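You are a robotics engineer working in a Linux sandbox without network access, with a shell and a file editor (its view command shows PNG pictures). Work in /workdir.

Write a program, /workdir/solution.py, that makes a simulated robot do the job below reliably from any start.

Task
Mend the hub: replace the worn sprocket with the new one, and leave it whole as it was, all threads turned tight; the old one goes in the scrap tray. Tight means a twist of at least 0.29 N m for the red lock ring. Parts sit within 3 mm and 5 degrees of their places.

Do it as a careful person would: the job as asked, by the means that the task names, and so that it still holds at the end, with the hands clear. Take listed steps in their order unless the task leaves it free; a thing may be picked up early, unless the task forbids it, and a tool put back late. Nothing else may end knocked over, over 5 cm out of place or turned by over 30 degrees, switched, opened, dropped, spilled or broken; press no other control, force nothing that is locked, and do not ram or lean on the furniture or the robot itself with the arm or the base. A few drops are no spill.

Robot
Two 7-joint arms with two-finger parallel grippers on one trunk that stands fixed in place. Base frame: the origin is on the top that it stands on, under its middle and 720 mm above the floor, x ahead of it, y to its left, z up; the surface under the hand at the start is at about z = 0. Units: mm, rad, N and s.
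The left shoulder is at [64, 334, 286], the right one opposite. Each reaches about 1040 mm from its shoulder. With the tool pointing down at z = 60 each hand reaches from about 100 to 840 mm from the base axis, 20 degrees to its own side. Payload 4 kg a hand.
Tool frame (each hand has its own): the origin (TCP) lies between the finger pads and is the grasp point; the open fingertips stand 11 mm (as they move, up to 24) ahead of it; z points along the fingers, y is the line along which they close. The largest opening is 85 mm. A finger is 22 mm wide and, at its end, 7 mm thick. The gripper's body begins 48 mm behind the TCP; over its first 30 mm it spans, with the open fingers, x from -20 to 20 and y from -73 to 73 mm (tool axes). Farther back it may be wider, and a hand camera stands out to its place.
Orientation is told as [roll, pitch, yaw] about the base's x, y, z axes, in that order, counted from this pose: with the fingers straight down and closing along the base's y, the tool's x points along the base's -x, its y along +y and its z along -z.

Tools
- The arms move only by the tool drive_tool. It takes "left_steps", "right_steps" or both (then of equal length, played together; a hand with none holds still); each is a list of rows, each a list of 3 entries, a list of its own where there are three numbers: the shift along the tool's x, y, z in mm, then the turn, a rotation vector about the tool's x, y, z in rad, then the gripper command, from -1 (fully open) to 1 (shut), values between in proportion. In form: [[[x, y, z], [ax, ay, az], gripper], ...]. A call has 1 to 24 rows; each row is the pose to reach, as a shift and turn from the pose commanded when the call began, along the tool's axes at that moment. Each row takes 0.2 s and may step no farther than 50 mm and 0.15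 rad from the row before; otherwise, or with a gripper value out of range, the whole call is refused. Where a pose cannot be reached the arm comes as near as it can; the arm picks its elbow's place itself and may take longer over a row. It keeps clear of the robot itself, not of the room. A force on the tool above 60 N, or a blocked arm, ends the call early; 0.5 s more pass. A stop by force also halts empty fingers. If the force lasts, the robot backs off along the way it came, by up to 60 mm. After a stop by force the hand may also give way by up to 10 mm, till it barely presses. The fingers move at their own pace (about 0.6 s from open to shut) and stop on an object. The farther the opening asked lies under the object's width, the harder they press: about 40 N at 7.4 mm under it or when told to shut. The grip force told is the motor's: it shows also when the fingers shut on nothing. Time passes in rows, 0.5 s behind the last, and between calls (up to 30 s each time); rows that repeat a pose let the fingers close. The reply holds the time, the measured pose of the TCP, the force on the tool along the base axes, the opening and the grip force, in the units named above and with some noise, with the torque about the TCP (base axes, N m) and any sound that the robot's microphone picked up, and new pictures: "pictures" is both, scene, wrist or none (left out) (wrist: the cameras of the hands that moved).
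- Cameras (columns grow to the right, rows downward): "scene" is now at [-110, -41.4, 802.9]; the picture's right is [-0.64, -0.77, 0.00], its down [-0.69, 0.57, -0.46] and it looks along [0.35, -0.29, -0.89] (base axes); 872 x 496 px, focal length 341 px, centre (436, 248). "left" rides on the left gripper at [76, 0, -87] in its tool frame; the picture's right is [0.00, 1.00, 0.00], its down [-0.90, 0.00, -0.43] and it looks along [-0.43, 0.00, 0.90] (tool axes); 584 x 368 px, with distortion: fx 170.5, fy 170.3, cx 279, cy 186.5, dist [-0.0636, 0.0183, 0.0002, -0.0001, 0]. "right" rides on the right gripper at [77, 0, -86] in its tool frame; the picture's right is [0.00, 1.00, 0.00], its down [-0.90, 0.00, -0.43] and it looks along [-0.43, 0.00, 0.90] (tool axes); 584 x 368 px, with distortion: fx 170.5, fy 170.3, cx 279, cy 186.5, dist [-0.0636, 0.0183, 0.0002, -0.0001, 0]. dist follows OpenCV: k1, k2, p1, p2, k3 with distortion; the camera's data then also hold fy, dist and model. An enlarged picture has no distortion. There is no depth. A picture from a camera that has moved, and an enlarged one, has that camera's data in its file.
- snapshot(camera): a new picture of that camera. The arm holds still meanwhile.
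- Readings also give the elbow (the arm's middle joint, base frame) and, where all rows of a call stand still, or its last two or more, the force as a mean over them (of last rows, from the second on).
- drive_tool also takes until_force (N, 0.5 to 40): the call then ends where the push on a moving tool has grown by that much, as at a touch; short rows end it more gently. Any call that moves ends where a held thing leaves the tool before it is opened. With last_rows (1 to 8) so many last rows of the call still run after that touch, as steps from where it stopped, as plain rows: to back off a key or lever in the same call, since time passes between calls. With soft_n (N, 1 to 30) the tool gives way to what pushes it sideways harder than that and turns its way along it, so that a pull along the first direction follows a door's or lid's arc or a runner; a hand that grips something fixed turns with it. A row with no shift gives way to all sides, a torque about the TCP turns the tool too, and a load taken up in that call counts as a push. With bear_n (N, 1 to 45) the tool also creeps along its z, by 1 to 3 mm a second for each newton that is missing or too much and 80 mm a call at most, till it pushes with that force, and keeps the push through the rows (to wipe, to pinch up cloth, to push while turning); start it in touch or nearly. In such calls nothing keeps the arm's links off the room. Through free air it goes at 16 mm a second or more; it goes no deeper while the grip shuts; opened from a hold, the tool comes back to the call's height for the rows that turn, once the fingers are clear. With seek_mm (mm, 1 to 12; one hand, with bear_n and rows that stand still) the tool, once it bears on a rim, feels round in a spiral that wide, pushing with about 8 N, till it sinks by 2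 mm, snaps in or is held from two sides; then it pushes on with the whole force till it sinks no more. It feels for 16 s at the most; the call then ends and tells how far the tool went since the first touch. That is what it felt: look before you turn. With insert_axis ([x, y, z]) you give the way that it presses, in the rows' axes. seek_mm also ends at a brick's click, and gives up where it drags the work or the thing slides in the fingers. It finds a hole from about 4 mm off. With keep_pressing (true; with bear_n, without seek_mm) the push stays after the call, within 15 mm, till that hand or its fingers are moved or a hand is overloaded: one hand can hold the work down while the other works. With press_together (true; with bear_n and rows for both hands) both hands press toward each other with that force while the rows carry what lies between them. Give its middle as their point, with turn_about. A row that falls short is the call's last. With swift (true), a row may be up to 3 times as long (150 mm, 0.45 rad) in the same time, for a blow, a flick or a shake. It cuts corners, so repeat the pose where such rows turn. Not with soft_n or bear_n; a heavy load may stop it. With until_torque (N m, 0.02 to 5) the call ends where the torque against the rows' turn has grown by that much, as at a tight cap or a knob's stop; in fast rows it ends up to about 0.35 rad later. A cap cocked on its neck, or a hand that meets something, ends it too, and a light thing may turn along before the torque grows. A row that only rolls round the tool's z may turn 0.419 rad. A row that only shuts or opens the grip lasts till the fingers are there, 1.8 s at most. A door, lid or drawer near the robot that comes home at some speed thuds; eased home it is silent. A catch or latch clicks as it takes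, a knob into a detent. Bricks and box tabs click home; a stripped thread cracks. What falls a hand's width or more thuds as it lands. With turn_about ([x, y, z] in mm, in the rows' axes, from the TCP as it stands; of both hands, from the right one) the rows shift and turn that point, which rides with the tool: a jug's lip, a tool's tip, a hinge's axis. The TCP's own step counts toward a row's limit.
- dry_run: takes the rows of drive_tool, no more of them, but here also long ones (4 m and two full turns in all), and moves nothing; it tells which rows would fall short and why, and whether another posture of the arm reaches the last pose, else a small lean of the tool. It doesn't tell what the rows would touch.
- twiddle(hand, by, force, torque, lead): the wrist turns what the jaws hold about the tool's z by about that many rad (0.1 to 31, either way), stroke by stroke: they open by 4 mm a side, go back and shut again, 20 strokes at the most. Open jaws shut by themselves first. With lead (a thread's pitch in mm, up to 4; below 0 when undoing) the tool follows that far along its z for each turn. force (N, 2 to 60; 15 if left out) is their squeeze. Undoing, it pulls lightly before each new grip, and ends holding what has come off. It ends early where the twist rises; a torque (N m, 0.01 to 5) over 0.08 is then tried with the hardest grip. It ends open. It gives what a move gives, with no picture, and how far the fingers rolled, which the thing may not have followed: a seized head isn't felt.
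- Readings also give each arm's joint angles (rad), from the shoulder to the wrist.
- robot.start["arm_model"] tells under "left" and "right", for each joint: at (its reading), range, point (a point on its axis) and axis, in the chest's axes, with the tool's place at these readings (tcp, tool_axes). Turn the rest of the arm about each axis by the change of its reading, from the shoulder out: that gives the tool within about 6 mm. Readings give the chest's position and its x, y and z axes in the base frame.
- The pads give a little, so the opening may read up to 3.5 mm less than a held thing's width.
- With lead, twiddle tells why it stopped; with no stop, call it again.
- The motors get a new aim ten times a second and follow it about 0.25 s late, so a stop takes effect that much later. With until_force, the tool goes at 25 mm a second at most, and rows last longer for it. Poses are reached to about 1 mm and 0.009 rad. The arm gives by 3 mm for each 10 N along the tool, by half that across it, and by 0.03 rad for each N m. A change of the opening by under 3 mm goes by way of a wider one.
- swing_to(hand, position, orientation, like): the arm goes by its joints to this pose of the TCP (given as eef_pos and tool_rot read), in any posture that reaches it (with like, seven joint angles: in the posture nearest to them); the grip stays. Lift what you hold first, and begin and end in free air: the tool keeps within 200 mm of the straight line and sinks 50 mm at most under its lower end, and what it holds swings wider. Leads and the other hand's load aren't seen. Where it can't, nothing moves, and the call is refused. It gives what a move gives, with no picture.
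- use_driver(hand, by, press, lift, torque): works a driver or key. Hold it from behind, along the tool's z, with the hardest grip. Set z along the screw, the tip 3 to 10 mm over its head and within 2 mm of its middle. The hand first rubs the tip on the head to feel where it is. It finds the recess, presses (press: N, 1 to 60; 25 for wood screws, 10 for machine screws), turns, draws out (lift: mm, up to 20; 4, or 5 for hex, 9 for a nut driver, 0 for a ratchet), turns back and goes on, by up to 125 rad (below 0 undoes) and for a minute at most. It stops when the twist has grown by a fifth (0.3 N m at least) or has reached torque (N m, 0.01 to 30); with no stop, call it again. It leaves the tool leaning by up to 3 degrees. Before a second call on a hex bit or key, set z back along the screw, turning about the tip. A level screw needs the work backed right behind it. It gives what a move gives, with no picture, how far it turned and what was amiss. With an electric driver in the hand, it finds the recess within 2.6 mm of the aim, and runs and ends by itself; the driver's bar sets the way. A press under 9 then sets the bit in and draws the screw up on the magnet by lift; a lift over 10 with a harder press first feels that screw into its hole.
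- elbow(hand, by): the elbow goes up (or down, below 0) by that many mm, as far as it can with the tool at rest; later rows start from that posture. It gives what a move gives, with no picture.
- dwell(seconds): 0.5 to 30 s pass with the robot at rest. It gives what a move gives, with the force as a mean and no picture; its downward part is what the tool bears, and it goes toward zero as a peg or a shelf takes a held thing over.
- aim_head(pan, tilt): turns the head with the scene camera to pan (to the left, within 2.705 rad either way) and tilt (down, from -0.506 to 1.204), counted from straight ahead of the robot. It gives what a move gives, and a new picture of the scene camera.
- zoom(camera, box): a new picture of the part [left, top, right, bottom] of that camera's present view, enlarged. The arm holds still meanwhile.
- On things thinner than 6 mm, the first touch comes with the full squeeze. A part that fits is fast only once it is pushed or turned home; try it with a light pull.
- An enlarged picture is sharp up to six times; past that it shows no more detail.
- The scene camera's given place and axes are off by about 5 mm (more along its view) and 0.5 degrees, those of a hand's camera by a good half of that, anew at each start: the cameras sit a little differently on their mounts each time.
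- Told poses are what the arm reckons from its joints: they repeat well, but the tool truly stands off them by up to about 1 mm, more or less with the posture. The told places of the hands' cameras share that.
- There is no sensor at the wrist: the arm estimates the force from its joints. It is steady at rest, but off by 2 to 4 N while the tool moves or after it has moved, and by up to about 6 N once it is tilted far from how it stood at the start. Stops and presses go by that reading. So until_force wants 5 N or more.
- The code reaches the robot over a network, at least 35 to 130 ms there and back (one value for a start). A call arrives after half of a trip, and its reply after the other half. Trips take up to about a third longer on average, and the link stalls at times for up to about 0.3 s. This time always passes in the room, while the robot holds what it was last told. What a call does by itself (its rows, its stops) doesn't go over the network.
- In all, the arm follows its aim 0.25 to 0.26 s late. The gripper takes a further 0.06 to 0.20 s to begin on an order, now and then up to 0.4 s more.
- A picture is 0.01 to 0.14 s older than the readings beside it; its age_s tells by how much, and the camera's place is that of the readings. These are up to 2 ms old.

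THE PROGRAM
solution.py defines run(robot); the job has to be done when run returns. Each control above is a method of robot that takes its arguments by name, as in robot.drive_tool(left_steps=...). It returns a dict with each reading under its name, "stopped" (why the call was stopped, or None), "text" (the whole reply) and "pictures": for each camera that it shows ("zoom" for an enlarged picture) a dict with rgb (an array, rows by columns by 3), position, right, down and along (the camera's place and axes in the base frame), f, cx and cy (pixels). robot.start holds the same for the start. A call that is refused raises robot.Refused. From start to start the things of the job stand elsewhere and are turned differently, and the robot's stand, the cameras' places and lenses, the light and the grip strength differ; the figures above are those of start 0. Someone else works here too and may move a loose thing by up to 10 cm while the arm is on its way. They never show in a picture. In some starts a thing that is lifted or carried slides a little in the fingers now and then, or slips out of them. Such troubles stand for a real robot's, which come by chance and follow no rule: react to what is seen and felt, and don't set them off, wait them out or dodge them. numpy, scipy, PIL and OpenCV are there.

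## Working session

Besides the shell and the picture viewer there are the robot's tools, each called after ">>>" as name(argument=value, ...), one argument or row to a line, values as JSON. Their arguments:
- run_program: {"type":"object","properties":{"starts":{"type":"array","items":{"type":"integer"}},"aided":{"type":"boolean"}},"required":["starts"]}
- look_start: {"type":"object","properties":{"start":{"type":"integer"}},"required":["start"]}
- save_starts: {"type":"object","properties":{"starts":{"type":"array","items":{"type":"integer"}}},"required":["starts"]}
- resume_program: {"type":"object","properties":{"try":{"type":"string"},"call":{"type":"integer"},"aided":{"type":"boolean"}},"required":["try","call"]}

Start 0 reads:
time: 0.0
left_eef_pos: [455.7, -62.3, 380.4]
left_tool_rot: [0.0, 0.0, 0.0]
left_force: [0.0, 0.0, 0.0]
left_wrist_torque: [0.0, 0.0, 0.0]
left_gripper_width: 85.2
left_gripper_force: 0.1
left_joint angles: [0.803, 0.634, 0.065, 0.726, -0.04, 1.782, 2.382]
left_elbow: [237.1, 154.2, 625.0]
right_eef_pos: [498.7, -553.5, 292.7]
right_tool_rot: [0.0, 0.0, 0.0]
right_force: [0.0, 0.0, 0.0]
right_wrist_torque: [0.0, 0.0, 0.0]
right_gripper_width: 85.2
right_gripper_force: 0.0
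right_joint angles: [-0.058, 0.503, 0.696, 1.333, -0.318, 1.417, -2.402]
right_elbow: [266.0, -349.2, 653.0]
chest position: [-0.1, -0.1, 285.8]
chest axes: [[1.0, 0.0, 0.0], [0.0, 1.0, 0.0], [0.0, 0.0, 1.0]]
head pan, tilt: [-0.693, 1.098]
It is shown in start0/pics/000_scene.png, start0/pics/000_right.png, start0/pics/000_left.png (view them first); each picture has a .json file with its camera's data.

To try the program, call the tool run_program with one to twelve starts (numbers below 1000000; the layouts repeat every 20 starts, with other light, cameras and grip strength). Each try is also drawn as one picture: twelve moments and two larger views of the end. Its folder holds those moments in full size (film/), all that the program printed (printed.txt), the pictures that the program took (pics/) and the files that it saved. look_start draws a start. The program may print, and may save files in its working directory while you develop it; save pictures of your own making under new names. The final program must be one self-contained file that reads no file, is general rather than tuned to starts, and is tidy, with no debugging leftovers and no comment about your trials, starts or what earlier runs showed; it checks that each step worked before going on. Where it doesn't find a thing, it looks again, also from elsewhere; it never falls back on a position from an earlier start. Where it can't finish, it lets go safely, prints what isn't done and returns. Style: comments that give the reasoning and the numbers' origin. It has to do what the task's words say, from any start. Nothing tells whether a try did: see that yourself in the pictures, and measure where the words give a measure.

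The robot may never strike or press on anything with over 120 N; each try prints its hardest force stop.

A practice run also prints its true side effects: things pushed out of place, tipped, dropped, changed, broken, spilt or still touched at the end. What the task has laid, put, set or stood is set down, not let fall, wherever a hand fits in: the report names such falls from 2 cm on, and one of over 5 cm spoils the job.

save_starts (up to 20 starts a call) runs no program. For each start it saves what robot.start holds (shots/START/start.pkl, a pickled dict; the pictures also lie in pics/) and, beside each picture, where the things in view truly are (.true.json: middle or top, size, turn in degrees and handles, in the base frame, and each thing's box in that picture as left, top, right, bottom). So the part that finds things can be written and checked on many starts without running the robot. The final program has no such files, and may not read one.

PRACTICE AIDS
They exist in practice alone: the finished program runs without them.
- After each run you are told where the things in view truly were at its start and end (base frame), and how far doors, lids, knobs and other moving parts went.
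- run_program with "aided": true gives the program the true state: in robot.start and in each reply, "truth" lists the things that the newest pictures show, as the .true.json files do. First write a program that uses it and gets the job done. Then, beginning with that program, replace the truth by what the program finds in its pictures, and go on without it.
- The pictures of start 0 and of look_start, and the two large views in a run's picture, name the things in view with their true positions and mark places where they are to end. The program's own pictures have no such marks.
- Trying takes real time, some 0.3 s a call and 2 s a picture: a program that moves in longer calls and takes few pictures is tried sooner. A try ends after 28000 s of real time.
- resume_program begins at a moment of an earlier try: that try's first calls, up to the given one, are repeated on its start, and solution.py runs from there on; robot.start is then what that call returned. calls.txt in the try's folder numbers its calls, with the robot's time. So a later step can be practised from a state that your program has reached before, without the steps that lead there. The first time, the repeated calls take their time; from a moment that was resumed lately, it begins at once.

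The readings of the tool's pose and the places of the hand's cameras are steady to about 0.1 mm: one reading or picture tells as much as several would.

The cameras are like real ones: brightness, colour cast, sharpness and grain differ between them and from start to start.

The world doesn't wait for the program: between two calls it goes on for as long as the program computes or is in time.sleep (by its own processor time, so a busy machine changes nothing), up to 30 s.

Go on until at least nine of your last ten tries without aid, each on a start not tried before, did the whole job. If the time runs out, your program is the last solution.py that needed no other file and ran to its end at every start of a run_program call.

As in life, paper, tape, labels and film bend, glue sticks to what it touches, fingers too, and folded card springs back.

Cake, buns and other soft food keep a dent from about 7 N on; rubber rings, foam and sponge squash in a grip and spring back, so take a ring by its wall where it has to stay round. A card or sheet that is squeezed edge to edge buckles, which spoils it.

```bash
cd /workdir; ls -laR . | head -50; cat start0/pics/*.json; nproc; free -g; python3 --version
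```

```text
.:
total 16
drwxr-xr-x  4 agent agent 4096 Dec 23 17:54 .
drwxr-xr-x 22 root  root  4096 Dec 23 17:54 ..
drwxr-xr-x  2 agent agent 4096 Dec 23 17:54 pics
drwxr-xr-x  3 agent agent 4096 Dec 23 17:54 start0

./pics:
total 8
drwxr-xr-x 2 agent agent 4096 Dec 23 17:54 .
drwxr-xr-x 4 agent agent 4096 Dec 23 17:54 ..

./start0:
total 12
drwxr-xr-x 3 agent agent 4096 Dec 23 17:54 .
drwxr-xr-x 4 agent agent 4096 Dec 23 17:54 ..
drwxr-xr-x 2 agent agent 4096 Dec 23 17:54 pics

./start0/pics:
total 1088
drwxr-xr-x 2 agent agent   4096 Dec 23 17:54 .
drwxr-xr-x 3 agent agent   4096 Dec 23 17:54 ..
-rw-r--r-- 1 agent agent    273 Jan  1  1970 000_left.json
-rw-r--r-- 1 agent agent 261308 Jan  1  1970 000_left.png
-rw-r--r-- 1 agent agent    274 Jan  1  1970 000_right.json
-rw-r--r-- 1 agent agent 259279 Jan  1  1970 000_right.png
-rw-r--r-- 1 agent agent    197 Jan  1  1970 000_scene.json
-rw-r--r-- 1 agent agent 568089 Jan  1  1970 000_scene.png
{"position": [380.2, -62.5, 467.7], "right": [0.0009, 1.0, -0.0002], "down": [0.9026, -0.0008, 0.4304], "along": [0.4304, -0.0005, -0.9026], "f": 170.5, "cx": 279.0, "cy": 186.5, "fy": 170.3, "dist": [-0.0636, 0.0183, 0.0002, -0.0001, 0], "model": "radial", "age_s": 0.073}{"position": [420.4, -552.8, 379.0], "right": [0.0014, 1.0, -0.0002], "down": [0.9028, -0.0012, 0.4302], "along": [0.4302, -0.0008, -0.9028], "f": 170.5, "cx": 279.0, "cy": 186.5, "fy": 170.3, "dist": [-0.0636, 0.0183, 0.0002, -0.0001, 0], "model": "radial", "age_s": 0.082}{"position": [-110.0, -41.4, 802.9], "right": [-0.6384, -0.7697, 0.0], "down": [-0.6852, 0.5684, -0.4554], "along": [0.3505, -0.2908, -0.8903], "f": 340.6, "cx": 436.0, "cy": 248.0, "age_s": 0.099}2
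               total        used        free      shared  buff/cache   available
Mem:               3           0           3           0           0           3
Swap:              0           0           0
Python 3.13.15
```

View /workdir/start0/pics/000_scene.png

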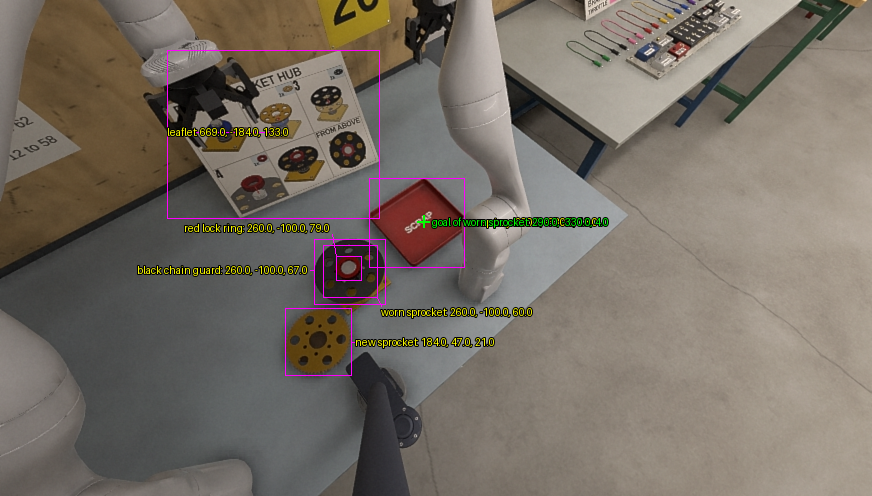

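View /workdir/start0/pics/000_right.png

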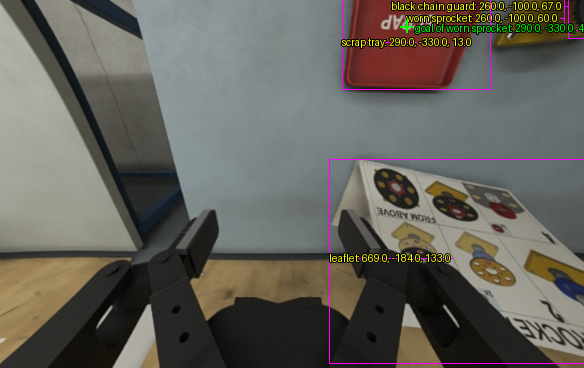

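View /workdir/start0/pics/000_left.png

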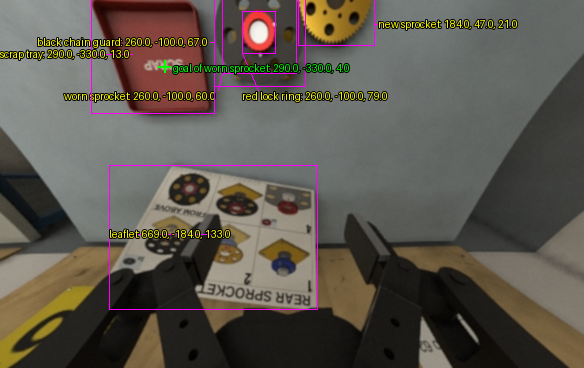

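>>> save_starts(
  starts=[0,1,2,3,4,5,6,7,8,9,10,11,12,13,14,15,16,17,18,19],
)

```text
shots/0: start.pkl, pics/000_scene.true.json, pics/000_right.true.json, pics/000_left.true.json
shots/1: start.pkl, pics/000_scene.true.json, pics/000_right.true.json, pics/000_left.true.json
shots/2: start.pkl, pics/000_scene.true.json, pics/000_right.true.json, pics/000_left.true.json
shots/3: start.pkl, pics/000_scene.true.json, pics/000_right.true.json, pics/000_left.true.json
shots/4: start.pkl, pics/000_scene.true.json, pics/000_right.true.json, pics/000_left.true.json
shots/5: start.pkl, pics/000_scene.true.json, pics/000_right.true.json, pics/000_left.true.json
shots/6: start.pkl, pics/000_scene.true.json, pics/000_right.true.json, pics/000_left.true.json
shots/7: start.pkl, pics/000_scene.true.json, pics/000_right.true.json, pics/000_left.true.json
shots/8: start.pkl, pics/000_scene.true.json, pics/000_right.true.json, pics/000_left.true.json
shots/9: start.pkl, pics/000_scene.true.json, pics/000_right.true.json, pics/000_left.true.json
shots/10: start.pkl, pics/000_scene.true.json, pics/000_right.true.json, pics/000_left.true.json
shots/11: start.pkl, pics/000_scene.true.json, pics/000_right.true.json, pics/000_left.true.json
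shots/12: start.pkl, pics/000_scene.true.json, pics/000_right.true.json, pics/000_left.true.json
shots/13: start.pkl, pics/000_scene.true.json, pics/000_right.true.json, pics/000_left.true.json
shots/14: start.pkl, pics/000_scene.true.json, pics/000_right.true.json, pics/000_left.true.json
shots/15: start.pkl, pics/000_scene.true.json, pics/000_right.true.json, pics/000_left.true.json
shots/16: start.pkl, pics/000_scene.true.json, pics/000_right.true.json, pics/000_left.true.json
shots/17: start.pkl, pics/000_scene.true.json, pics/000_right.true.json, pics/000_left.true.json
shots/18: start.pkl, pics/000_scene.true.json, pics/000_right.true.json, pics/000_left.true.json
shots/19: start.pkl, pics/000_scene.true.json, pics/000_right.true.json, pics/000_left.true.json
```

```bash
cd /workdir; ls -R shots/0; cat shots/0/pics/*.true.json; python3 -c "
import pickle
s=pickle.load(open('shots/0/start.pkl','rb'))
for k,v in s.items():
    if k=='pictures':
        for c,p in v.items():
            print(c,{a:(b.shape if a=='rgb' else b) for a,b in p.items()})
    else: print(k,repr(v))
"; pip list 2>/dev/null
```

```text
shots/0:
pics
start.pkl

shots/0/pics:
000_left.json
000_left.png
000_left.true.json
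000_right.json
000_right.png
000_right.true.json
000_scene.json
000_scene.png
000_scene.true.json
{"time_s": 0.0, "things": [{"name": "new sprocket", "centre": [184.0, 47.0, 21.0], "size": [147.0, 147.0, 4.0], "yaw": -129.0, "tilt": 0, "foot_top_z": [19.0, 23.0], "box": [298, -1, 374, 45]}, {"name": "black chain guard", "centre": [260.0, -100.0, 67.0], "size": [164.0, 164.0, 9.0], "yaw": -90.0, "tilt": 0, "foot_top_z": [62.0, 71.0], "box": [214, -1, 305, 86]}, {"name": "red lock ring", "centre": [260.0, -100.0, 79.0], "size": [56.0, 56.0, 16.0], "yaw": -90.0, "tilt": 0, "foot_top_z": [71.0, 87.0], "box": [242, 11, 275, 53]}, {"name": "worn sprocket", "centre": [260.0, -100.0, 60.0], "size": [147.0, 147.0, 4.0], "yaw": -90.0, "tilt": 0, "foot_top_z": [58.0, 62.0], "box": [222, -1, 296, 73]}, {"name": "scrap tray", "top": [290.0, -330.0, 4.0], "size": [188.0, 188.0], "yaw": -90.0}, {"name": "leaflet", "centre": [669.0, -184.0, 133.0], "size": [420.0, 193.0, 265.0], "yaw": -101.0, "tilt": 0, "foot_top_z": [0.0, 265.0], "box": [109, 165, 317, 309]}, {"name": "scrap tray", "centre": [290.0, -330.0, 13.0], "size": [200.0, 200.0, 25.0], "yaw": -90.0, "tilt": 0, "foot_top_z": [0.0, 25.0], "box": [91, -3, 214, 113]}]}{"time_s": 0.0, "things": [{"name": "new sprocket", "centre": [184.0, 47.0, 21.0], "size": [147.0, 147.0, 4.0], "yaw": -129.0, "tilt": 0, "foot_top_z": [19.0, 23.0]}, {"name": "black chain guard", "centre": [260.0, -100.0, 67.0], "size": [164.0, 164.0, 9.0], "yaw": -90.0, "tilt": 0, "foot_top_z": [62.0, 71.0], "box": [568, -31, 621, 38]}, {"name": "red lock ring", "centre": [260.0, -100.0, 79.0], "size": [56.0, 56.0, 16.0], "yaw": -90.0, "tilt": 0, "foot_top_z": [71.0, 87.0]}, {"name": "worn sprocket", "centre": [260.0, -100.0, 60.0], "size": [147.0, 147.0, 4.0], "yaw":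 -90.0, "tilt": 0, "foot_top_z": [58.0, 62.0], "box": [564, -30, 620, 30]}, {"name": "scrap tray", "top": [290.0, -330.0, 4.0], "size": [188.0, 188.0], "yaw": -90.0}, {"name": "leaflet", "centre": [669.0, -184.0, 133.0], "size": [420.0, 193.0, 265.0], "yaw": -101.0, "tilt": 0, "foot_top_z": [0.0, 265.0], "box": [329, 159, 609, 363]}, {"name": "scrap tray", "centre": [290.0, -330.0, 13.0], "size": [200.0, 200.0, 25.0], "yaw": -90.0, "tilt": 0, "foot_top_z": [0.0, 25.0], "box": [342, -6, 490, 89]}]}{"time_s": 0.0, "things": [{"name": "new sprocket", "centre": [184.0, 47.0, 21.0], "size": [147.0, 147.0, 4.0], "yaw": -129.0, "tilt": 0, "foot_top_z": [19.0, 23.0], "box": [285, 308, 351, 375]}, {"name": "black chain guard", "centre": [260.0, -100.0, 67.0], "size": [164.0, 164.0, 9.0], "yaw": -90.0, "tilt": 0, "foot_top_z": [62.0, 71.0], "box": [314, 239, 385, 304]}, {"name": "red lock ring", "centre": [260.0, -100.0, 79.0], "size": [56.0, 56.0, 16.0], "yaw": -90.0, "tilt": 0, "foot_top_z": [71.0, 87.0], "box": [336, 256, 361, 280]}, {"name": "worn sprocket", "centre": [260.0, -100.0, 60.0], "size": [147.0, 147.0, 4.0], "yaw": -90.0, "tilt": 0, "foot_top_z": [58.0, 62.0], "box": [323, 245, 377, 297]}, {"name": "scrap tray", "top": [290.0, -330.0, 4.0], "size": [188.0, 188.0], "yaw": -90.0}, {"name": "leaflet", "centre": [669.0, -184.0, 133.0], "size": [420.0, 193.0, 265.0], "yaw": -101.0, "tilt": 0, "foot_top_z": [0.0, 265.0], "box": [167, 50, 379, 218]}, {"name": "scrap tray", "centre": [290.0, -330.0, 13.0], "size": [200.0, 200.0, 25.0], "yaw": -90.0, "tilt": 0, "foot_top_z": [0.0, 25.0], "box": [369, 178, 464, 267]}]}stopped None
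text 'time: 0.0\nleft_eef_pos: [455.7, -62.3, 380.4]\nleft_tool_rot: [0.0, 0.0, 0.0]\nleft_force: [0.0, 0.0, 0.0]\nleft_wrist_torque: [0.0, 0.0, 0.0]\nleft_gripper_width: 85.2\nleft_gripper_force: 0.1\nleft_joint angles: [0.803, 0.634, 0.065, 0.726, -0.04, 1.782, 2.382]\nleft_elbow: [237.1, 154.2, 625.0]\nright_eef_pos: [498.7, -553.5, 292.7]\nright_tool_rot: [0.0, 0.0, 0.0]\nright_force: [0.0, 0.0, 0.0]\nright_wrist_torque: [0.0, 0.0, 0.0]\nright_gripper_width: 85.2\nright_gripper_force: 0.0\nright_joint angles: [-0.058, 0.503, 0.696, 1.333, -0.318, 1.417, -2.402]\nright_elbow: [266.0, -349.2, 653.0]\nchest position: [-0.1, -0.1, 285.8]\nchest axes: [[1.0, 0.0, 0.0], [0.0, 1.0, 0.0], [0.0, 0.0, 1.0]]\nhead pan, tilt: [-0.693, 1.098]'
time 0.0
left_eef_pos [455.7, -62.3, 380.4]
left_tool_rot [0.0, 0.0, 0.0]
left_force [0.0, 0.0, 0.0]
left_wrist_torque [0.0, 0.0, 0.0]
left_gripper_width 85.2
left_gripper_force 0.1
left_joint angles [0.803, 0.634, 0.065, 0.726, -0.04, 1.782, 2.382]
left_elbow [237.1, 154.2, 625.0]
right_eef_pos [498.7, -553.5, 292.7]
right_tool_rot [0.0, 0.0, 0.0]
right_force [0.0, 0.0, 0.0]
right_wrist_torque [0.0, 0.0, 0.0]
right_gripper_width 85.2
right_gripper_force 0.0
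right_joint angles [-0.058, 0.503, 0.696, 1.333, -0.318, 1.417, -2.402]
right_elbow [266.0, -349.2, 653.0]
chest position [-0.1, -0.1, 285.8]
chest axes [[1.0, 0.0, 0.0], [0.0, 1.0, 0.0], [0.0, 0.0, 1.0]]
head pan, tilt [-0.693, 1.098]
scene {'position': array([-110. ,  -41.4,  802.9]), 'right': array([-0.6384, -0.7697,  0.    ]), 'down': array([-0.6852,  0.5684, -0.4554]), 'along': array([ 0.3505, -0.2908, -0.8903]), 'f': 340.6, 'cx': 436.0, 'cy': 248.0, 'age_s': 0.099, 'rgb': (496, 872, 3)}
right {'position': array([ 420.4, -552.8,  379. ]), 'right': array([ 1.4e-03,  1.0e+00, -2.0e-04]), 'down': array([ 0.9028, -0.0012,  0.4302]), 'along': array([ 4.302e-01, -8.000e-04, -9.028e-01]), 'f': 170.5, 'cx': 279.0, 'cy': 186.5, 'fy': 170.3, 'dist': array([-0.0636,  0.0183,  0.0002, -0.0001,  0.    ]), 'model': 'radial', 'age_s': 0.082, 'rgb': (368, 584, 3)}
left {'position': array([380.2, -62.5, 467.7]), 'right': array([ 9.e-04,  1.e+00, -2.e-04]), 'down': array([ 9.026e-01, -8.000e-04,  4.304e-01]), 'along': array([ 4.304e-01, -5.000e-04, -9.026e-01]), 'f': 170.5, 'cx': 279.0, 'cy': 186.5, 'fy': 170.3, 'dist': array([-0.0636,  0.0183,  0.0002, -0.0001,  0.    ]), 'model': 'radial', 'age_s': 0.073, 'rgb': (368, 584, 3)}
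arm_model {'left': {'at': [0.80268, 0.63408, 0.06405, 0.72693, -0.03927, 1.78146, 2.38272], 'range': [[-3.05433, 3.05433], [-2.19911, 2.19911], [-3.05433, 3.05433], [0.03491, 2.53073], [-3.05433, 3.05433], [-2.04204, 2.04204], [-3.05433, 3.05433]], 'point': [[60.0, 330.0, -128.3], [63.9, 333.7, 0.0], [155.0, 248.5, 169.5], [237.3, 154.2, 338.8], [380.8, 9.3, 382.1], [455.8, -62.1, 404.3], [455.7, -62.3, 236.8]], 'axis': [[0.0, 0.0, -1.0], [0.7192, 0.6948, 0.0], [0.4116, -0.4261, 0.8056], [0.6819, 0.7305, 0.0379], [0.7094, -0.6731, 0.2091], [0.6883, 0.7254, -0.0005], [-0.0004, -0.0003, -1.0]], 'slides': [False, False, False, False, False, False, False], 'tcp': [455.6, -62.4, 94.8], 'tool_axes': [[-1.0, 0.0003, 0.0004], [0.0003, 1.0, -0.0003], [-0.0004, -0.0003, -1.0]]}, 'right': {'at': [-0.0576, 0.50283, 0.69708, 1.33378, -0.31835, 1.41703, -2.40105], 'range': [[-3.05433, 3.05433], [-2.19911, 2.19911], [-3.05433, 3.05433], [0.03491, 2.53073], [-3.05433, 3.05433], [-2.04204, 2.04204], [-3.05433, 3.05433]], 'point': [[60.0, -330.0, -128.3], [59.7, -335.4, 0.0], [160.5, -347.6, 184.4], [265.6, -348.7, 366.7], [421.4, -483.1, 332.8], [498.8, -553.7, 316.5], [498.8, -553.5, 149.1]], 'axis': [[0.0, 0.0, 1.0], [0.0576, 0.9983, 0.0], [-0.4811, 0.0277, -0.8762], [0.6058, 0.733, -0.3094], [-0.7289, 0.6672, 0.1535], [0.6752, 0.7377, -0.0002], [0.0003, 0.0, 1.0]], 'slides': [False, False, False, False, False, False, False], 'tcp': [498.8, -553.5, 7.0], 'tool_axes': [[-1.0, 0.0007, 0.0003], [0.0007, 1.0, 0.0], [-0.0003, 0.0, -1.0]]}}
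```

```bash
cd /workdir; python3 -c "
import pickle,json,numpy as np
for i in range(20):
    s=pickle.load(open(f'shots/{i}/start.pkl','rb'))
    t=json.load(open(f'shots/{i}/pics/000_scene.true.json'))
    print(i,s['left_eef_pos'],s['right_eef_pos'],s['head pan, tilt'],s['chest position'],s['pictures']['scene']['position'],s['pictures']['scene']['f'], s['left_tool_rot'])
    for th in t['things']:
        print('    ',th['name'],th.get('centre',th.get('top')),th['size'],th['yaw'],th.get('foot_top_z'), 'box' in th)
"
python3 -c "
from PIL import Image
ims=[Image.open(f'/workdir/shots/{i}/pics/000_scene.png') for i in range(20)]
for k in range(0,20,6):
    M=Image.new('RGB',(872*2,496*3))
    for j,im in enumerate(ims[k:k+6]): M.paste(im,(872*(j%2),496*(j//2)))
    M.save(f'/tmp/m{k}.png')
"
```

```text
0 [455.7, -62.3, 380.4] [498.7, -553.5, 292.7] [-0.693, 1.098] [-0.1, -0.1, 285.8] [-110.   -41.4  802.9] 340.6 [0.0, 0.0, 0.0]
     new sprocket [184.0, 47.0, 21.0] [147.0, 147.0, 4.0] -129.0 [19.0, 23.0] True
     black chain guard [260.0, -100.0, 67.0] [164.0, 164.0, 9.0] -90.0 [62.0, 71.0] True
     red lock ring [260.0, -100.0, 79.0] [56.0, 56.0, 16.0] -90.0 [71.0, 87.0] True
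     worn sprocket [260.0, -100.0, 60.0] [147.0, 147.0, 4.0] -90.0 [58.0, 62.0] True
     scrap tray [290.0, -330.0, 4.0] [188.0, 188.0] -90.0 None False
     leaflet [669.0, -184.0, 133.0] [420.0, 193.0, 265.0] -101.0 [0.0, 265.0] True
     scrap tray [290.0, -330.0, 13.0] [200.0, 200.0, 25.0] -90.0 [0.0, 25.0] True
1 [477.8, 405.6, 341.1] [374.7, -38.4, 311.4] [0.325, 0.949] [0.0, 0.1, 285.8] [-89.2  23.9 813.2] 301.4 [0.002, 0.0, -0.002]
     new sprocket [789.0, 250.0, 21.0] [147.0, 147.0, 4.0] -158.0 [19.0, 23.0] True
     black chain guard [600.0, 140.0, 67.0] [164.0, 164.0, 9.0] 180.0 [62.0, 71.0] True
     red lock ring [600.0, 140.0, 79.0] [56.0, 56.0, 16.0] 180.0 [71.0, 87.0] True
     worn sprocket [600.0, 140.0, 60.0] [147.0, 147.0, 4.0] 180.0 [58.0, 62.0] True
     scrap tray [370.0, 110.0, 4.0] [188.0, 188.0] 180.0 None False
     scrap tray [370.0, 110.0, 13.0] [200.0, 200.0, 25.0] 180.0 [0.0, 25.0] True
     leaflet [564.0, -268.0, 133.0] [420.0, 193.0, 265.0] -169.0 [0.0, 265.0] True
2 [459.8, -4.7, 381.1] [419.9, -623.7, 279.7] [-0.154, 1.107] [-0.1, 0.1, 285.8] [-96.6  -9.8 802.3] 389.3 [0.0, 0.0, 0.0]
     new sprocket [190.0, 85.0, 21.0] [147.0, 147.0, 4.0] -77.0 [19.0, 23.0] True
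     black chain guard [210.0, -150.0, 67.0] [164.0, 164.0, 9.0] -90.0 [62.0, 71.0] True
     red lock ring [210.0, -150.0, 79.0] [56.0, 56.0, 16.0] -90.0 [71.0, 87.0] True
     worn sprocket [210.0, -150.0, 60.0] [147.0, 147.0, 4.0] -90.0 [58.0, 62.0] True
     scrap tray [240.0, -380.0, 4.0] [188.0, 188.0] -90.0 None False
     scrap tray [240.0, -380.0, 13.0] [200.0, 200.0, 25.0] -90.0 [0.0, 25.0] True
     leaflet [598.0, -260.0, 133.0] [420.0, 193.0, 265.0] -74.0 [0.0, 265.0] True
3 [410.1, 206.8, 318.9] [356.1, -121.4, 379.4] [0.051, 1.08] [-0.0, -0.0, 285.8] [-93.9   3.4 804.1] 336.9 [0.0, 0.0, -0.001]
     new sprocket [341.0, 149.0, 21.0] [147.0, 147.0, 4.0] -63.0 [19.0, 23.0] True
     black chain guard [210.0, 50.0, 67.0] [164.0, 164.0, 9.0] -90.0 [62.0, 71.0] True
     red lock ring [210.0, 50.0, 79.0] [56.0, 56.0, 16.0] -90.0 [71.0, 87.0] True
     worn sprocket [210.0, 50.0, 60.0] [147.0, 147.0, 4.0] -90.0 [58.0, 62.0] True
     scrap tray [240.0, -180.0, 4.0] [188.0, 188.0] -90.0 None False
     sprocket rest [341.0, 149.0, 10.0] [100.0, 90.0, 19.0] -63.0 [0.0, 19.0] True
     leaflet [616.0, -10.0, 133.0] [420.0, 193.0, 265.0] -77.0 [0.0, 265.0] True
     scrap tray [240.0, -180.0, 13.0] [200.0, 200.0, 25.0] -90.0 [0.0, 25.0] True
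4 [425.1, 174.1, 340.0] [491.7, -231.7, 308.0] [-0.398, 1.201] [-0.1, 0.1, 286.0] [-107.3  -22.2  796.7] 361.0 [0.0, 0.0, -0.002]
     new sprocket [347.0, 142.0, 21.0] [147.0, 147.0, 4.0] -93.0 [19.0, 23.0] True
     black chain guard [260.0, 0.0, 67.0] [164.0, 164.0, 9.0] -90.0 [62.0, 71.0] True
     red lock ring [260.0, 0.0, 79.0] [56.0, 56.0, 16.0] -90.0 [71.0, 87.0] True
     worn sprocket [260.0, 0.0, 60.0] [147.0, 147.0, 4.0] -90.0 [58.0, 62.0] True
     scrap tray [290.0, -230.0, 4.0] [188.0, 188.0] -90.0 None False
     leaflet [552.0, 122.0, 133.0] [420.0, 193.0, 265.0] -93.0 [0.0, 265.0] True
     sprocket rest [347.0, 142.0, 10.0] [100.0, 90.0, 19.0] -93.0 [0.0, 19.0] True
     scrap tray [290.0, -230.0, 13.0] [200.0, 200.0, 25.0] -90.0 [0.0, 25.0] True
5 [404.5, 478.8, 360.5] [372.7, 51.4, 251.0] [0.485, 1.1] [0.1, 0.0, 285.8] [-102.7   30.1  802.8] 300.1 [0.0, 0.0, 0.0]
     new sprocket [374.0, 547.0, 21.0] [147.0, 147.0, 4.0] -156.0 [19.0, 23.0] True
     black chain guard [290.0, 346.0, 67.0] [164.0, 164.0, 9.0] -135.0 [62.0, 71.0] True
     red lock ring [290.0, 346.0, 79.0] [56.0, 56.0, 16.0] -135.0 [71.0, 87.0] True
     worn sprocket [290.0, 346.0, 60.0] [147.0, 147.0, 4.0] -135.0 [58.0, 62.0] True
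     scrap tray [148.0, 163.0, 4.0] [188.0, 188.0] -135.0 None False
     leaflet [539.0, 255.0, 133.0] [420.0, 193.0, 265.0] -134.0 [0.0, 265.0] True
     scrap tray [148.0, 163.0, 13.0] [200.0, 200.0, 25.0] -135.0 [0.0, 25.0] True
     sprocket rest [374.0, 547.0, 10.0] [100.0, 90.0, 19.0] -156.0 [0.0, 19.0] True
6 [391.2, 241.9, 374.9] [362.6, -100.5, 360.6] [0.269, 0.913] [-0.1, 0.1, 285.7] [-85.8  20.5 816. ] 335.8 [0.002, 0.001, -0.002]
     new sprocket [842.0, 31.0, 21.0] [147.0, 147.0, 4.0] 164.0 [19.0, 23.0] True
     black chain guard [600.0, 140.0, 67.0] [164.0, 164.0, 9.0] -180.0 [62.0, 71.0] True
     red lock ring [600.0, 140.0, 79.0] [56.0, 56.0, 16.0] -180.0 [71.0, 87.0] True
     worn sprocket [600.0, 140.0, 60.0] [147.0, 147.0, 4.0] -180.0 [58.0, 62.0] True
     scrap tray [370.0, 110.0, 4.0] [188.0, 188.0] -180.0 None False
     scrap tray [370.0, 110.0, 13.0] [200.0, 200.0, 25.0] -180.0 [0.0, 25.0] True
     leaflet [680.0, -265.0, 133.0] [420.0, 193.0, 265.0] -169.0 [0.0, 265.0] True
7 [406.5, 214.3, 346.9] [361.6, -104.6, 348.7] [0.215, 0.99] [0.0, -0.1, 286.1] [-89.3  15.5 810.4] 399.7 [-0.001, 0.002, -0.002]
     new sprocket [729.0, 106.0, 21.0] [147.0, 147.0, 4.0] 160.0 [19.0, 23.0] True
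     black chain guard [500.0, 90.0, 67.0] [164.0, 164.0, 9.0] 180.0 [62.0, 71.0] True
     red lock ring [500.0, 90.0, 79.0] [56.0, 56.0, 16.0] 180.0 [71.0, 87.0] True
     worn sprocket [500.0, 90.0, 60.0] [147.0, 147.0, 4.0] 180.0 [58.0, 62.0] True
     scrap tray [270.0, 60.0, 4.0] [188.0, 188.0] 180.0 None False
     leaflet [548.0, -189.0, 133.0] [420.0, 193.0, 265.0] -169.0 [0.0, 265.0] True
     scrap tray [270.0, 60.0, 13.0] [200.0, 200.0, 25.0] 180.0 [0.0, 25.0] True
8 [458.8, -26.8, 381.8] [506.7, -504.0, 284.2] [-0.188, 1.168] [-0.3, -0.1, 285.8] [-101.3  -11.2  798.6] 317.7 [-0.002, -0.001, 0.0]
     new sprocket [182.0, 92.0, 21.0] [147.0, 147.0, 4.0] -115.0 [19.0, 23.0] True
     black chain guard [260.0, -100.0, 67.0] [164.0, 164.0, 9.0] -90.0 [62.0, 71.0] True
     red lock ring [260.0, -100.0, 79.0] [56.0, 56.0, 16.0] -90.0 [71.0, 87.0] True
     worn sprocket [260.0, -100.0, 60.0] [147.0, 147.0, 4.0] -90.0 [58.0, 62.0] True
     scrap tray [290.0, -330.0, 4.0] [188.0, 188.0] -90.0 None False
     leaflet [648.0, -177.0, 133.0] [420.0, 193.0, 265.0] -96.0 [0.0, 265.0] True
     scrap tray [290.0, -330.0, 13.0] [200.0, 200.0, 25.0] -90.0 [0.0, 25.0] True
9 [473.6, 353.9, 367.9] [367.4, -81.5, 369.7] [0.532, 1.147] [0.1, 0.1, 285.7] [-107.2   31.1  799.8] 307.8 [0.0, 0.0, -0.001]
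     new sprocket [692.0, 169.0, 21.0] [147.0, 147.0, 4.0] -144.0 [19.0, 23.0] True
     black chain guard [550.0, 90.0, 67.0] [164.0, 164.0, 9.0] 180.0 [62.0, 71.0] True
     red lock ring [550.0, 90.0, 79.0] [56.0, 56.0, 16.0] 180.0 [71.0, 87.0] True
     worn sprocket [550.0, 90.0, 60.0] [147.0, 147.0, 4.0] 180.0 [58.0, 62.0] True
     scrap tray [320.0, 60.0, 4.0] [188.0, 188.0] 180.0 None False
     leaflet [558.0, -237.0, 133.0] [420.0, 193.0, 265.0] -167.0 [0.0, 265.0] True
     scrap tray [320.0, 60.0, 13.0] [200.0, 200.0, 25.0] 180.0 [0.0, 25.0] True
10 [452.6, 301.4, 295.0] [448.8, -101.0, 288.4] [0.611, 1.08] [0.1, 0.0, 285.8] [-105.9   37.9  804. ] 299.1 [0.0, -0.002, 0.0]
     new sprocket [801.0, 177.0, 21.0] [147.0, 147.0, 4.0] 148.0 [19.0, 23.0] True
     black chain guard [550.0, 140.0, 67.0] [164.0, 164.0, 9.0] 180.0 [62.0, 71.0] True
     red lock ring [550.0, 140.0, 79.0] [56.0, 56.0, 16.0] 180.0 [71.0, 87.0] True
     worn sprocket [550.0, 140.0, 60.0] [147.0, 147.0, 4.0] 180.0 [58.0, 62.0] True
     scrap tray [320.0, 110.0, 4.0] [188.0, 188.0] 180.0 None False
     leaflet [677.0, -246.0, 133.0] [420.0, 193.0, 265.0] 161.0 [0.0, 265.0] True
     scrap tray [320.0, 110.0, 13.0] [200.0, 200.0, 25.0] 180.0 [0.0, 25.0] True
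11 [416.0, 195.3, 340.0] [362.9, -99.2, 346.7] [0.105, 0.92] [0.1, -0.1, 285.6] [-83.8   8.1 815.6] 366.0 [0.0, 0.0, -0.002]
     new sprocket [773.0, 43.0, 21.0] [147.0, 147.0, 4.0] -151.0 [19.0, 23.0] True
     black chain guard [600.0, 90.0, 67.0] [164.0, 164.0, 9.0] 180.0 [62.0, 71.0] True
     red lock ring [600.0, 90.0, 79.0] [56.0, 56.0, 16.0] 180.0 [71.0, 87.0] True
     worn sprocket [600.0, 90.0, 60.0] [147.0, 147.0, 4.0] 180.0 [58.0, 62.0] True
     scrap tray [370.0, 60.0, 4.0] [188.0, 188.0] 180.0 None False
     scrap tray [370.0, 60.0, 13.0] [200.0, 200.0, 25.0] 180.0 [0.0, 25.0] True
     leaflet [556.0, -303.0, 133.0] [420.0, 193.0, 265.0] -172.0 [0.0, 265.0] True
12 [458.6, -34.5, 380.8] [419.9, -461.9, 350.6] [-0.588, 1.119] [0.2, -0.2, 285.9] [-107.2  -35.1  801.6] 322.3 [0.002, 0.0, -0.004]
     new sprocket [162.0, 81.0, 21.0] [147.0, 147.0, 4.0] -104.0 [19.0, 23.0] True
     black chain guard [210.0, -150.0, 67.0] [164.0, 164.0, 9.0] -90.0 [62.0, 71.0] True
     red lock ring [210.0, -150.0, 79.0] [56.0, 56.0, 16.0] -90.0 [71.0, 87.0] True
     worn sprocket [210.0, -150.0, 60.0] [147.0, 147.0, 4.0] -90.0 [58.0, 62.0] True
     scrap tray [240.0, -380.0, 4.0] [188.0, 188.0] -90.0 None False
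     leaflet [532.0, -246.0, 133.0] [420.0, 193.0, 265.0] -97.0 [0.0, 265.0] True
     scrap tray [240.0, -380.0, 13.0] [200.0, 200.0, 25.0] -90.0 [0.0, 25.0] True
13 [511.9, 422.7, 336.8] [457.3, -52.3, 362.1] [0.234, 0.949] [0.1, 0.1, 285.7] [-87.2  17.3 813.3] 370.3 [0.0, 0.0, -0.002]
     new sprocket [778.0, 76.0, 21.0] [147.0, 147.0, 4.0] -152.0 [19.0, 23.0] True
     black chain guard [550.0, 140.0, 67.0] [164.0, 164.0, 9.0] 180.0 [62.0, 71.0] True
     red lock ring [550.0, 140.0, 79.0] [56.0, 56.0, 16.0] 180.0 [71.0, 87.0] True
     worn sprocket [550.0, 140.0, 60.0] [147.0, 147.0, 4.0] 180.0 [58.0, 62.0] True
     scrap tray [320.0, 110.0, 4.0] [188.0, 188.0] 180.0 None False
     leaflet [650.0, -186.0, 133.0] [420.0, 193.0, 265.0] 176.0 [0.0, 265.0] True
     scrap tray [320.0, 110.0, 13.0] [200.0, 200.0, 25.0] 180.0 [0.0, 25.0] True
14 [458.7, 29.7, 361.4] [421.2, -344.2, 278.8] [-0.15, 1.112] [0.1, 0.0, 285.7] [-96.9  -9.5 802. ] 410.9 [0.0, 0.0, -0.002]
     new sprocket [325.0, 97.0, 21.0] [147.0, 147.0, 4.0] -64.0 [19.0, 23.0] True
     black chain guard [260.0, -100.0, 67.0] [164.0, 164.0, 9.0] -90.0 [62.0, 71.0] True
     red lock ring [260.0, -100.0, 79.0] [56.0, 56.0, 16.0] -90.0 [71.0, 87.0] True
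     worn sprocket [260.0, -100.0, 60.0] [147.0, 147.0, 4.0] -90.0 [58.0, 62.0] True
     scrap tray [290.0, -330.0, 4.0] [188.0, 188.0] -90.0 None False
     scrap tray [290.0, -330.0, 13.0] [200.0, 200.0, 25.0] -90.0 [0.0, 25.0] True
     leaflet [595.0, -155.0, 133.0] [420.0, 193.0, 265.0] -102.0 [0.0, 265.0] True
     sprocket rest [325.0, 97.0, 10.0] [100.0, 90.0, 19.0] -64.0 [0.0, 19.0] True
15 [452.2, 83.6, 307.2] [541.0, -397.5, 283.9] [-0.241, 1.049] [0.0, -0.1, 285.8] [-93.6 -16.3 806.2] 379.8 [0.0, 0.0, 0.0]
     new sprocket [332.0, 159.0, 21.0] [147.0, 147.0, 4.0] -77.0 [19.0, 23.0] True
     black chain guard [260.0, -100.0, 67.0] [164.0, 164.0, 9.0] -90.0 [62.0, 71.0] True
     red lock ring [260.0, -100.0, 79.0] [56.0, 56.0, 16.0] -90.0 [71.0, 87.0] True
     worn sprocket [260.0, -100.0, 60.0] [147.0, 147.0, 4.0] -90.0 [58.0, 62.0] True
     scrap tray [290.0, -330.0, 4.0] [188.0, 188.0] -90.0 None False
     leaflet [599.0, -163.0, 133.0] [420.0, 193.0, 265.0] -85.0 [0.0, 265.0] True
     sprocket rest [332.0, 159.0, 10.0] [100.0, 90.0, 19.0] -77.0 [0.0, 19.0] True
     scrap tray [290.0, -330.0, 13.0] [200.0, 200.0, 25.0] -90.0 [0.0, 25.0] True
16 [323.4, 190.8, 375.8] [446.0, -112.3, 329.6] [-0.082, 0.948] [0.1, -0.0, 285.9] [-85.3  -6.  813.5] 336.8 [0.0, 0.002, -0.002]
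     new sprocket [802.0, -28.0, 21.0] [147.0, 147.0, 4.0] 164.0 [19.0, 23.0] True
     black chain guard [600.0, 90.0, 67.0] [164.0, 164.0, 9.0] 180.0 [62.0, 71.0] True
     red lock ring [600.0, 90.0, 79.0] [56.0, 56.0, 16.0] 180.0 [71.0, 87.0] True
     worn sprocket [600.0, 90.0, 60.0] [147.0, 147.0, 4.0] 180.0 [58.0, 62.0] True
     scrap tray [370.0, 60.0, 4.0] [188.0, 188.0] 180.0 None False
     scrap tray [370.0, 60.0, 13.0] [200.0, 200.0, 25.0] 180.0 [0.0, 25.0] True
     leaflet [704.0, -285.0, 133.0] [420.0, 193.0, 265.0] 173.0 [0.0, 265.0] True
17 [452.0, 302.1, 338.6] [376.0, -23.3, 380.0] [0.305, 0.925] [-0.1, 0.2, 285.8] [-87.3  22.9 815.1] 307.6 [0.0, -0.002, -0.002]
     new sprocket [744.0, 194.0, 21.0] [147.0, 147.0, 4.0] -148.0 [19.0, 23.0] True
     black chain guard [600.0, 140.0, 67.0] [164.0, 164.0, 9.0] 180.0 [62.0, 71.0] True
     red lock ring [600.0, 140.0, 79.0] [56.0, 56.0, 16.0] 180.0 [71.0, 87.0] True
     worn sprocket [600.0, 140.0, 60.0] [147.0, 147.0, 4.0] 180.0 [58.0, 62.0] True
     scrap tray [370.0, 110.0, 4.0] [188.0, 188.0] 180.0 None False
     scrap tray [370.0, 110.0, 13.0] [200.0, 200.0, 25.0] 180.0 [0.0, 25.0] True
18 [457.9, 40.6, 380.1] [440.9, -388.3, 314.3] [-0.284, 1.133] [0.1, 0.0, 285.6] [-100.1  -17.5  800.7] 314.8 [0.002, 0.002, -0.001]
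     new sprocket [147.0, 125.0, 21.0] [147.0, 147.0, 4.0] -103.0 [19.0, 23.0] True
     black chain guard [210.0, -50.0, 67.0] [164.0, 164.0, 9.0] -90.0 [62.0, 71.0] True
     red lock ring [210.0, -50.0, 79.0] [56.0, 56.0, 16.0] -90.0 [71.0, 87.0] True
     worn sprocket [210.0, -50.0, 60.0] [147.0, 147.0, 4.0] -90.0 [58.0, 62.0] True
     scrap tray [240.0, -280.0, 4.0] [188.0, 188.0] -90.0 None False
     leaflet [546.0, -120.0, 133.0] [420.0, 193.0, 265.0] -104.0 [0.0, 265.0] True
     scrap tray [240.0, -280.0, 13.0] [200.0, 200.0, 25.0] -90.0 [0.0, 25.0] True
19 [459.4, 5.8, 363.7] [428.0, -430.6, 337.0] [-0.096, 1.091] [-0.2, 0.1, 285.9] [-94.9  -6.3 803.4] 321.3 [0.0, 0.0, -0.002]
     new sprocket [340.0, 144.0, 21.0] [147.0, 147.0, 4.0] -56.0 [19.0, 23.0] True
     black chain guard [260.0, -100.0, 67.0] [164.0, 164.0, 9.0] -90.0 [62.0, 71.0] True
     red lock ring [260.0, -100.0, 79.0] [56.0, 56.0, 16.0] -90.0 [71.0, 87.0] True
     worn sprocket [260.0, -100.0, 60.0] [147.0, 147.0, 4.0] -90.0 [58.0, 62.0] True
     scrap tray [290.0, -330.0, 4.0] [188.0, 188.0] -90.0 None False
     scrap tray [290.0, -330.0, 13.0] [200.0, 200.0, 25.0] -90.0 [0.0, 25.0] True
     leaflet [601.0, -212.0, 133.0] [420.0, 193.0, 265.0] -94.0 [0.0, 265.0] True
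     sprocket rest [340.0, 144.0, 10.0] [100.0, 90.0, 19.0] -56.0 [0.0, 19.0] True
```

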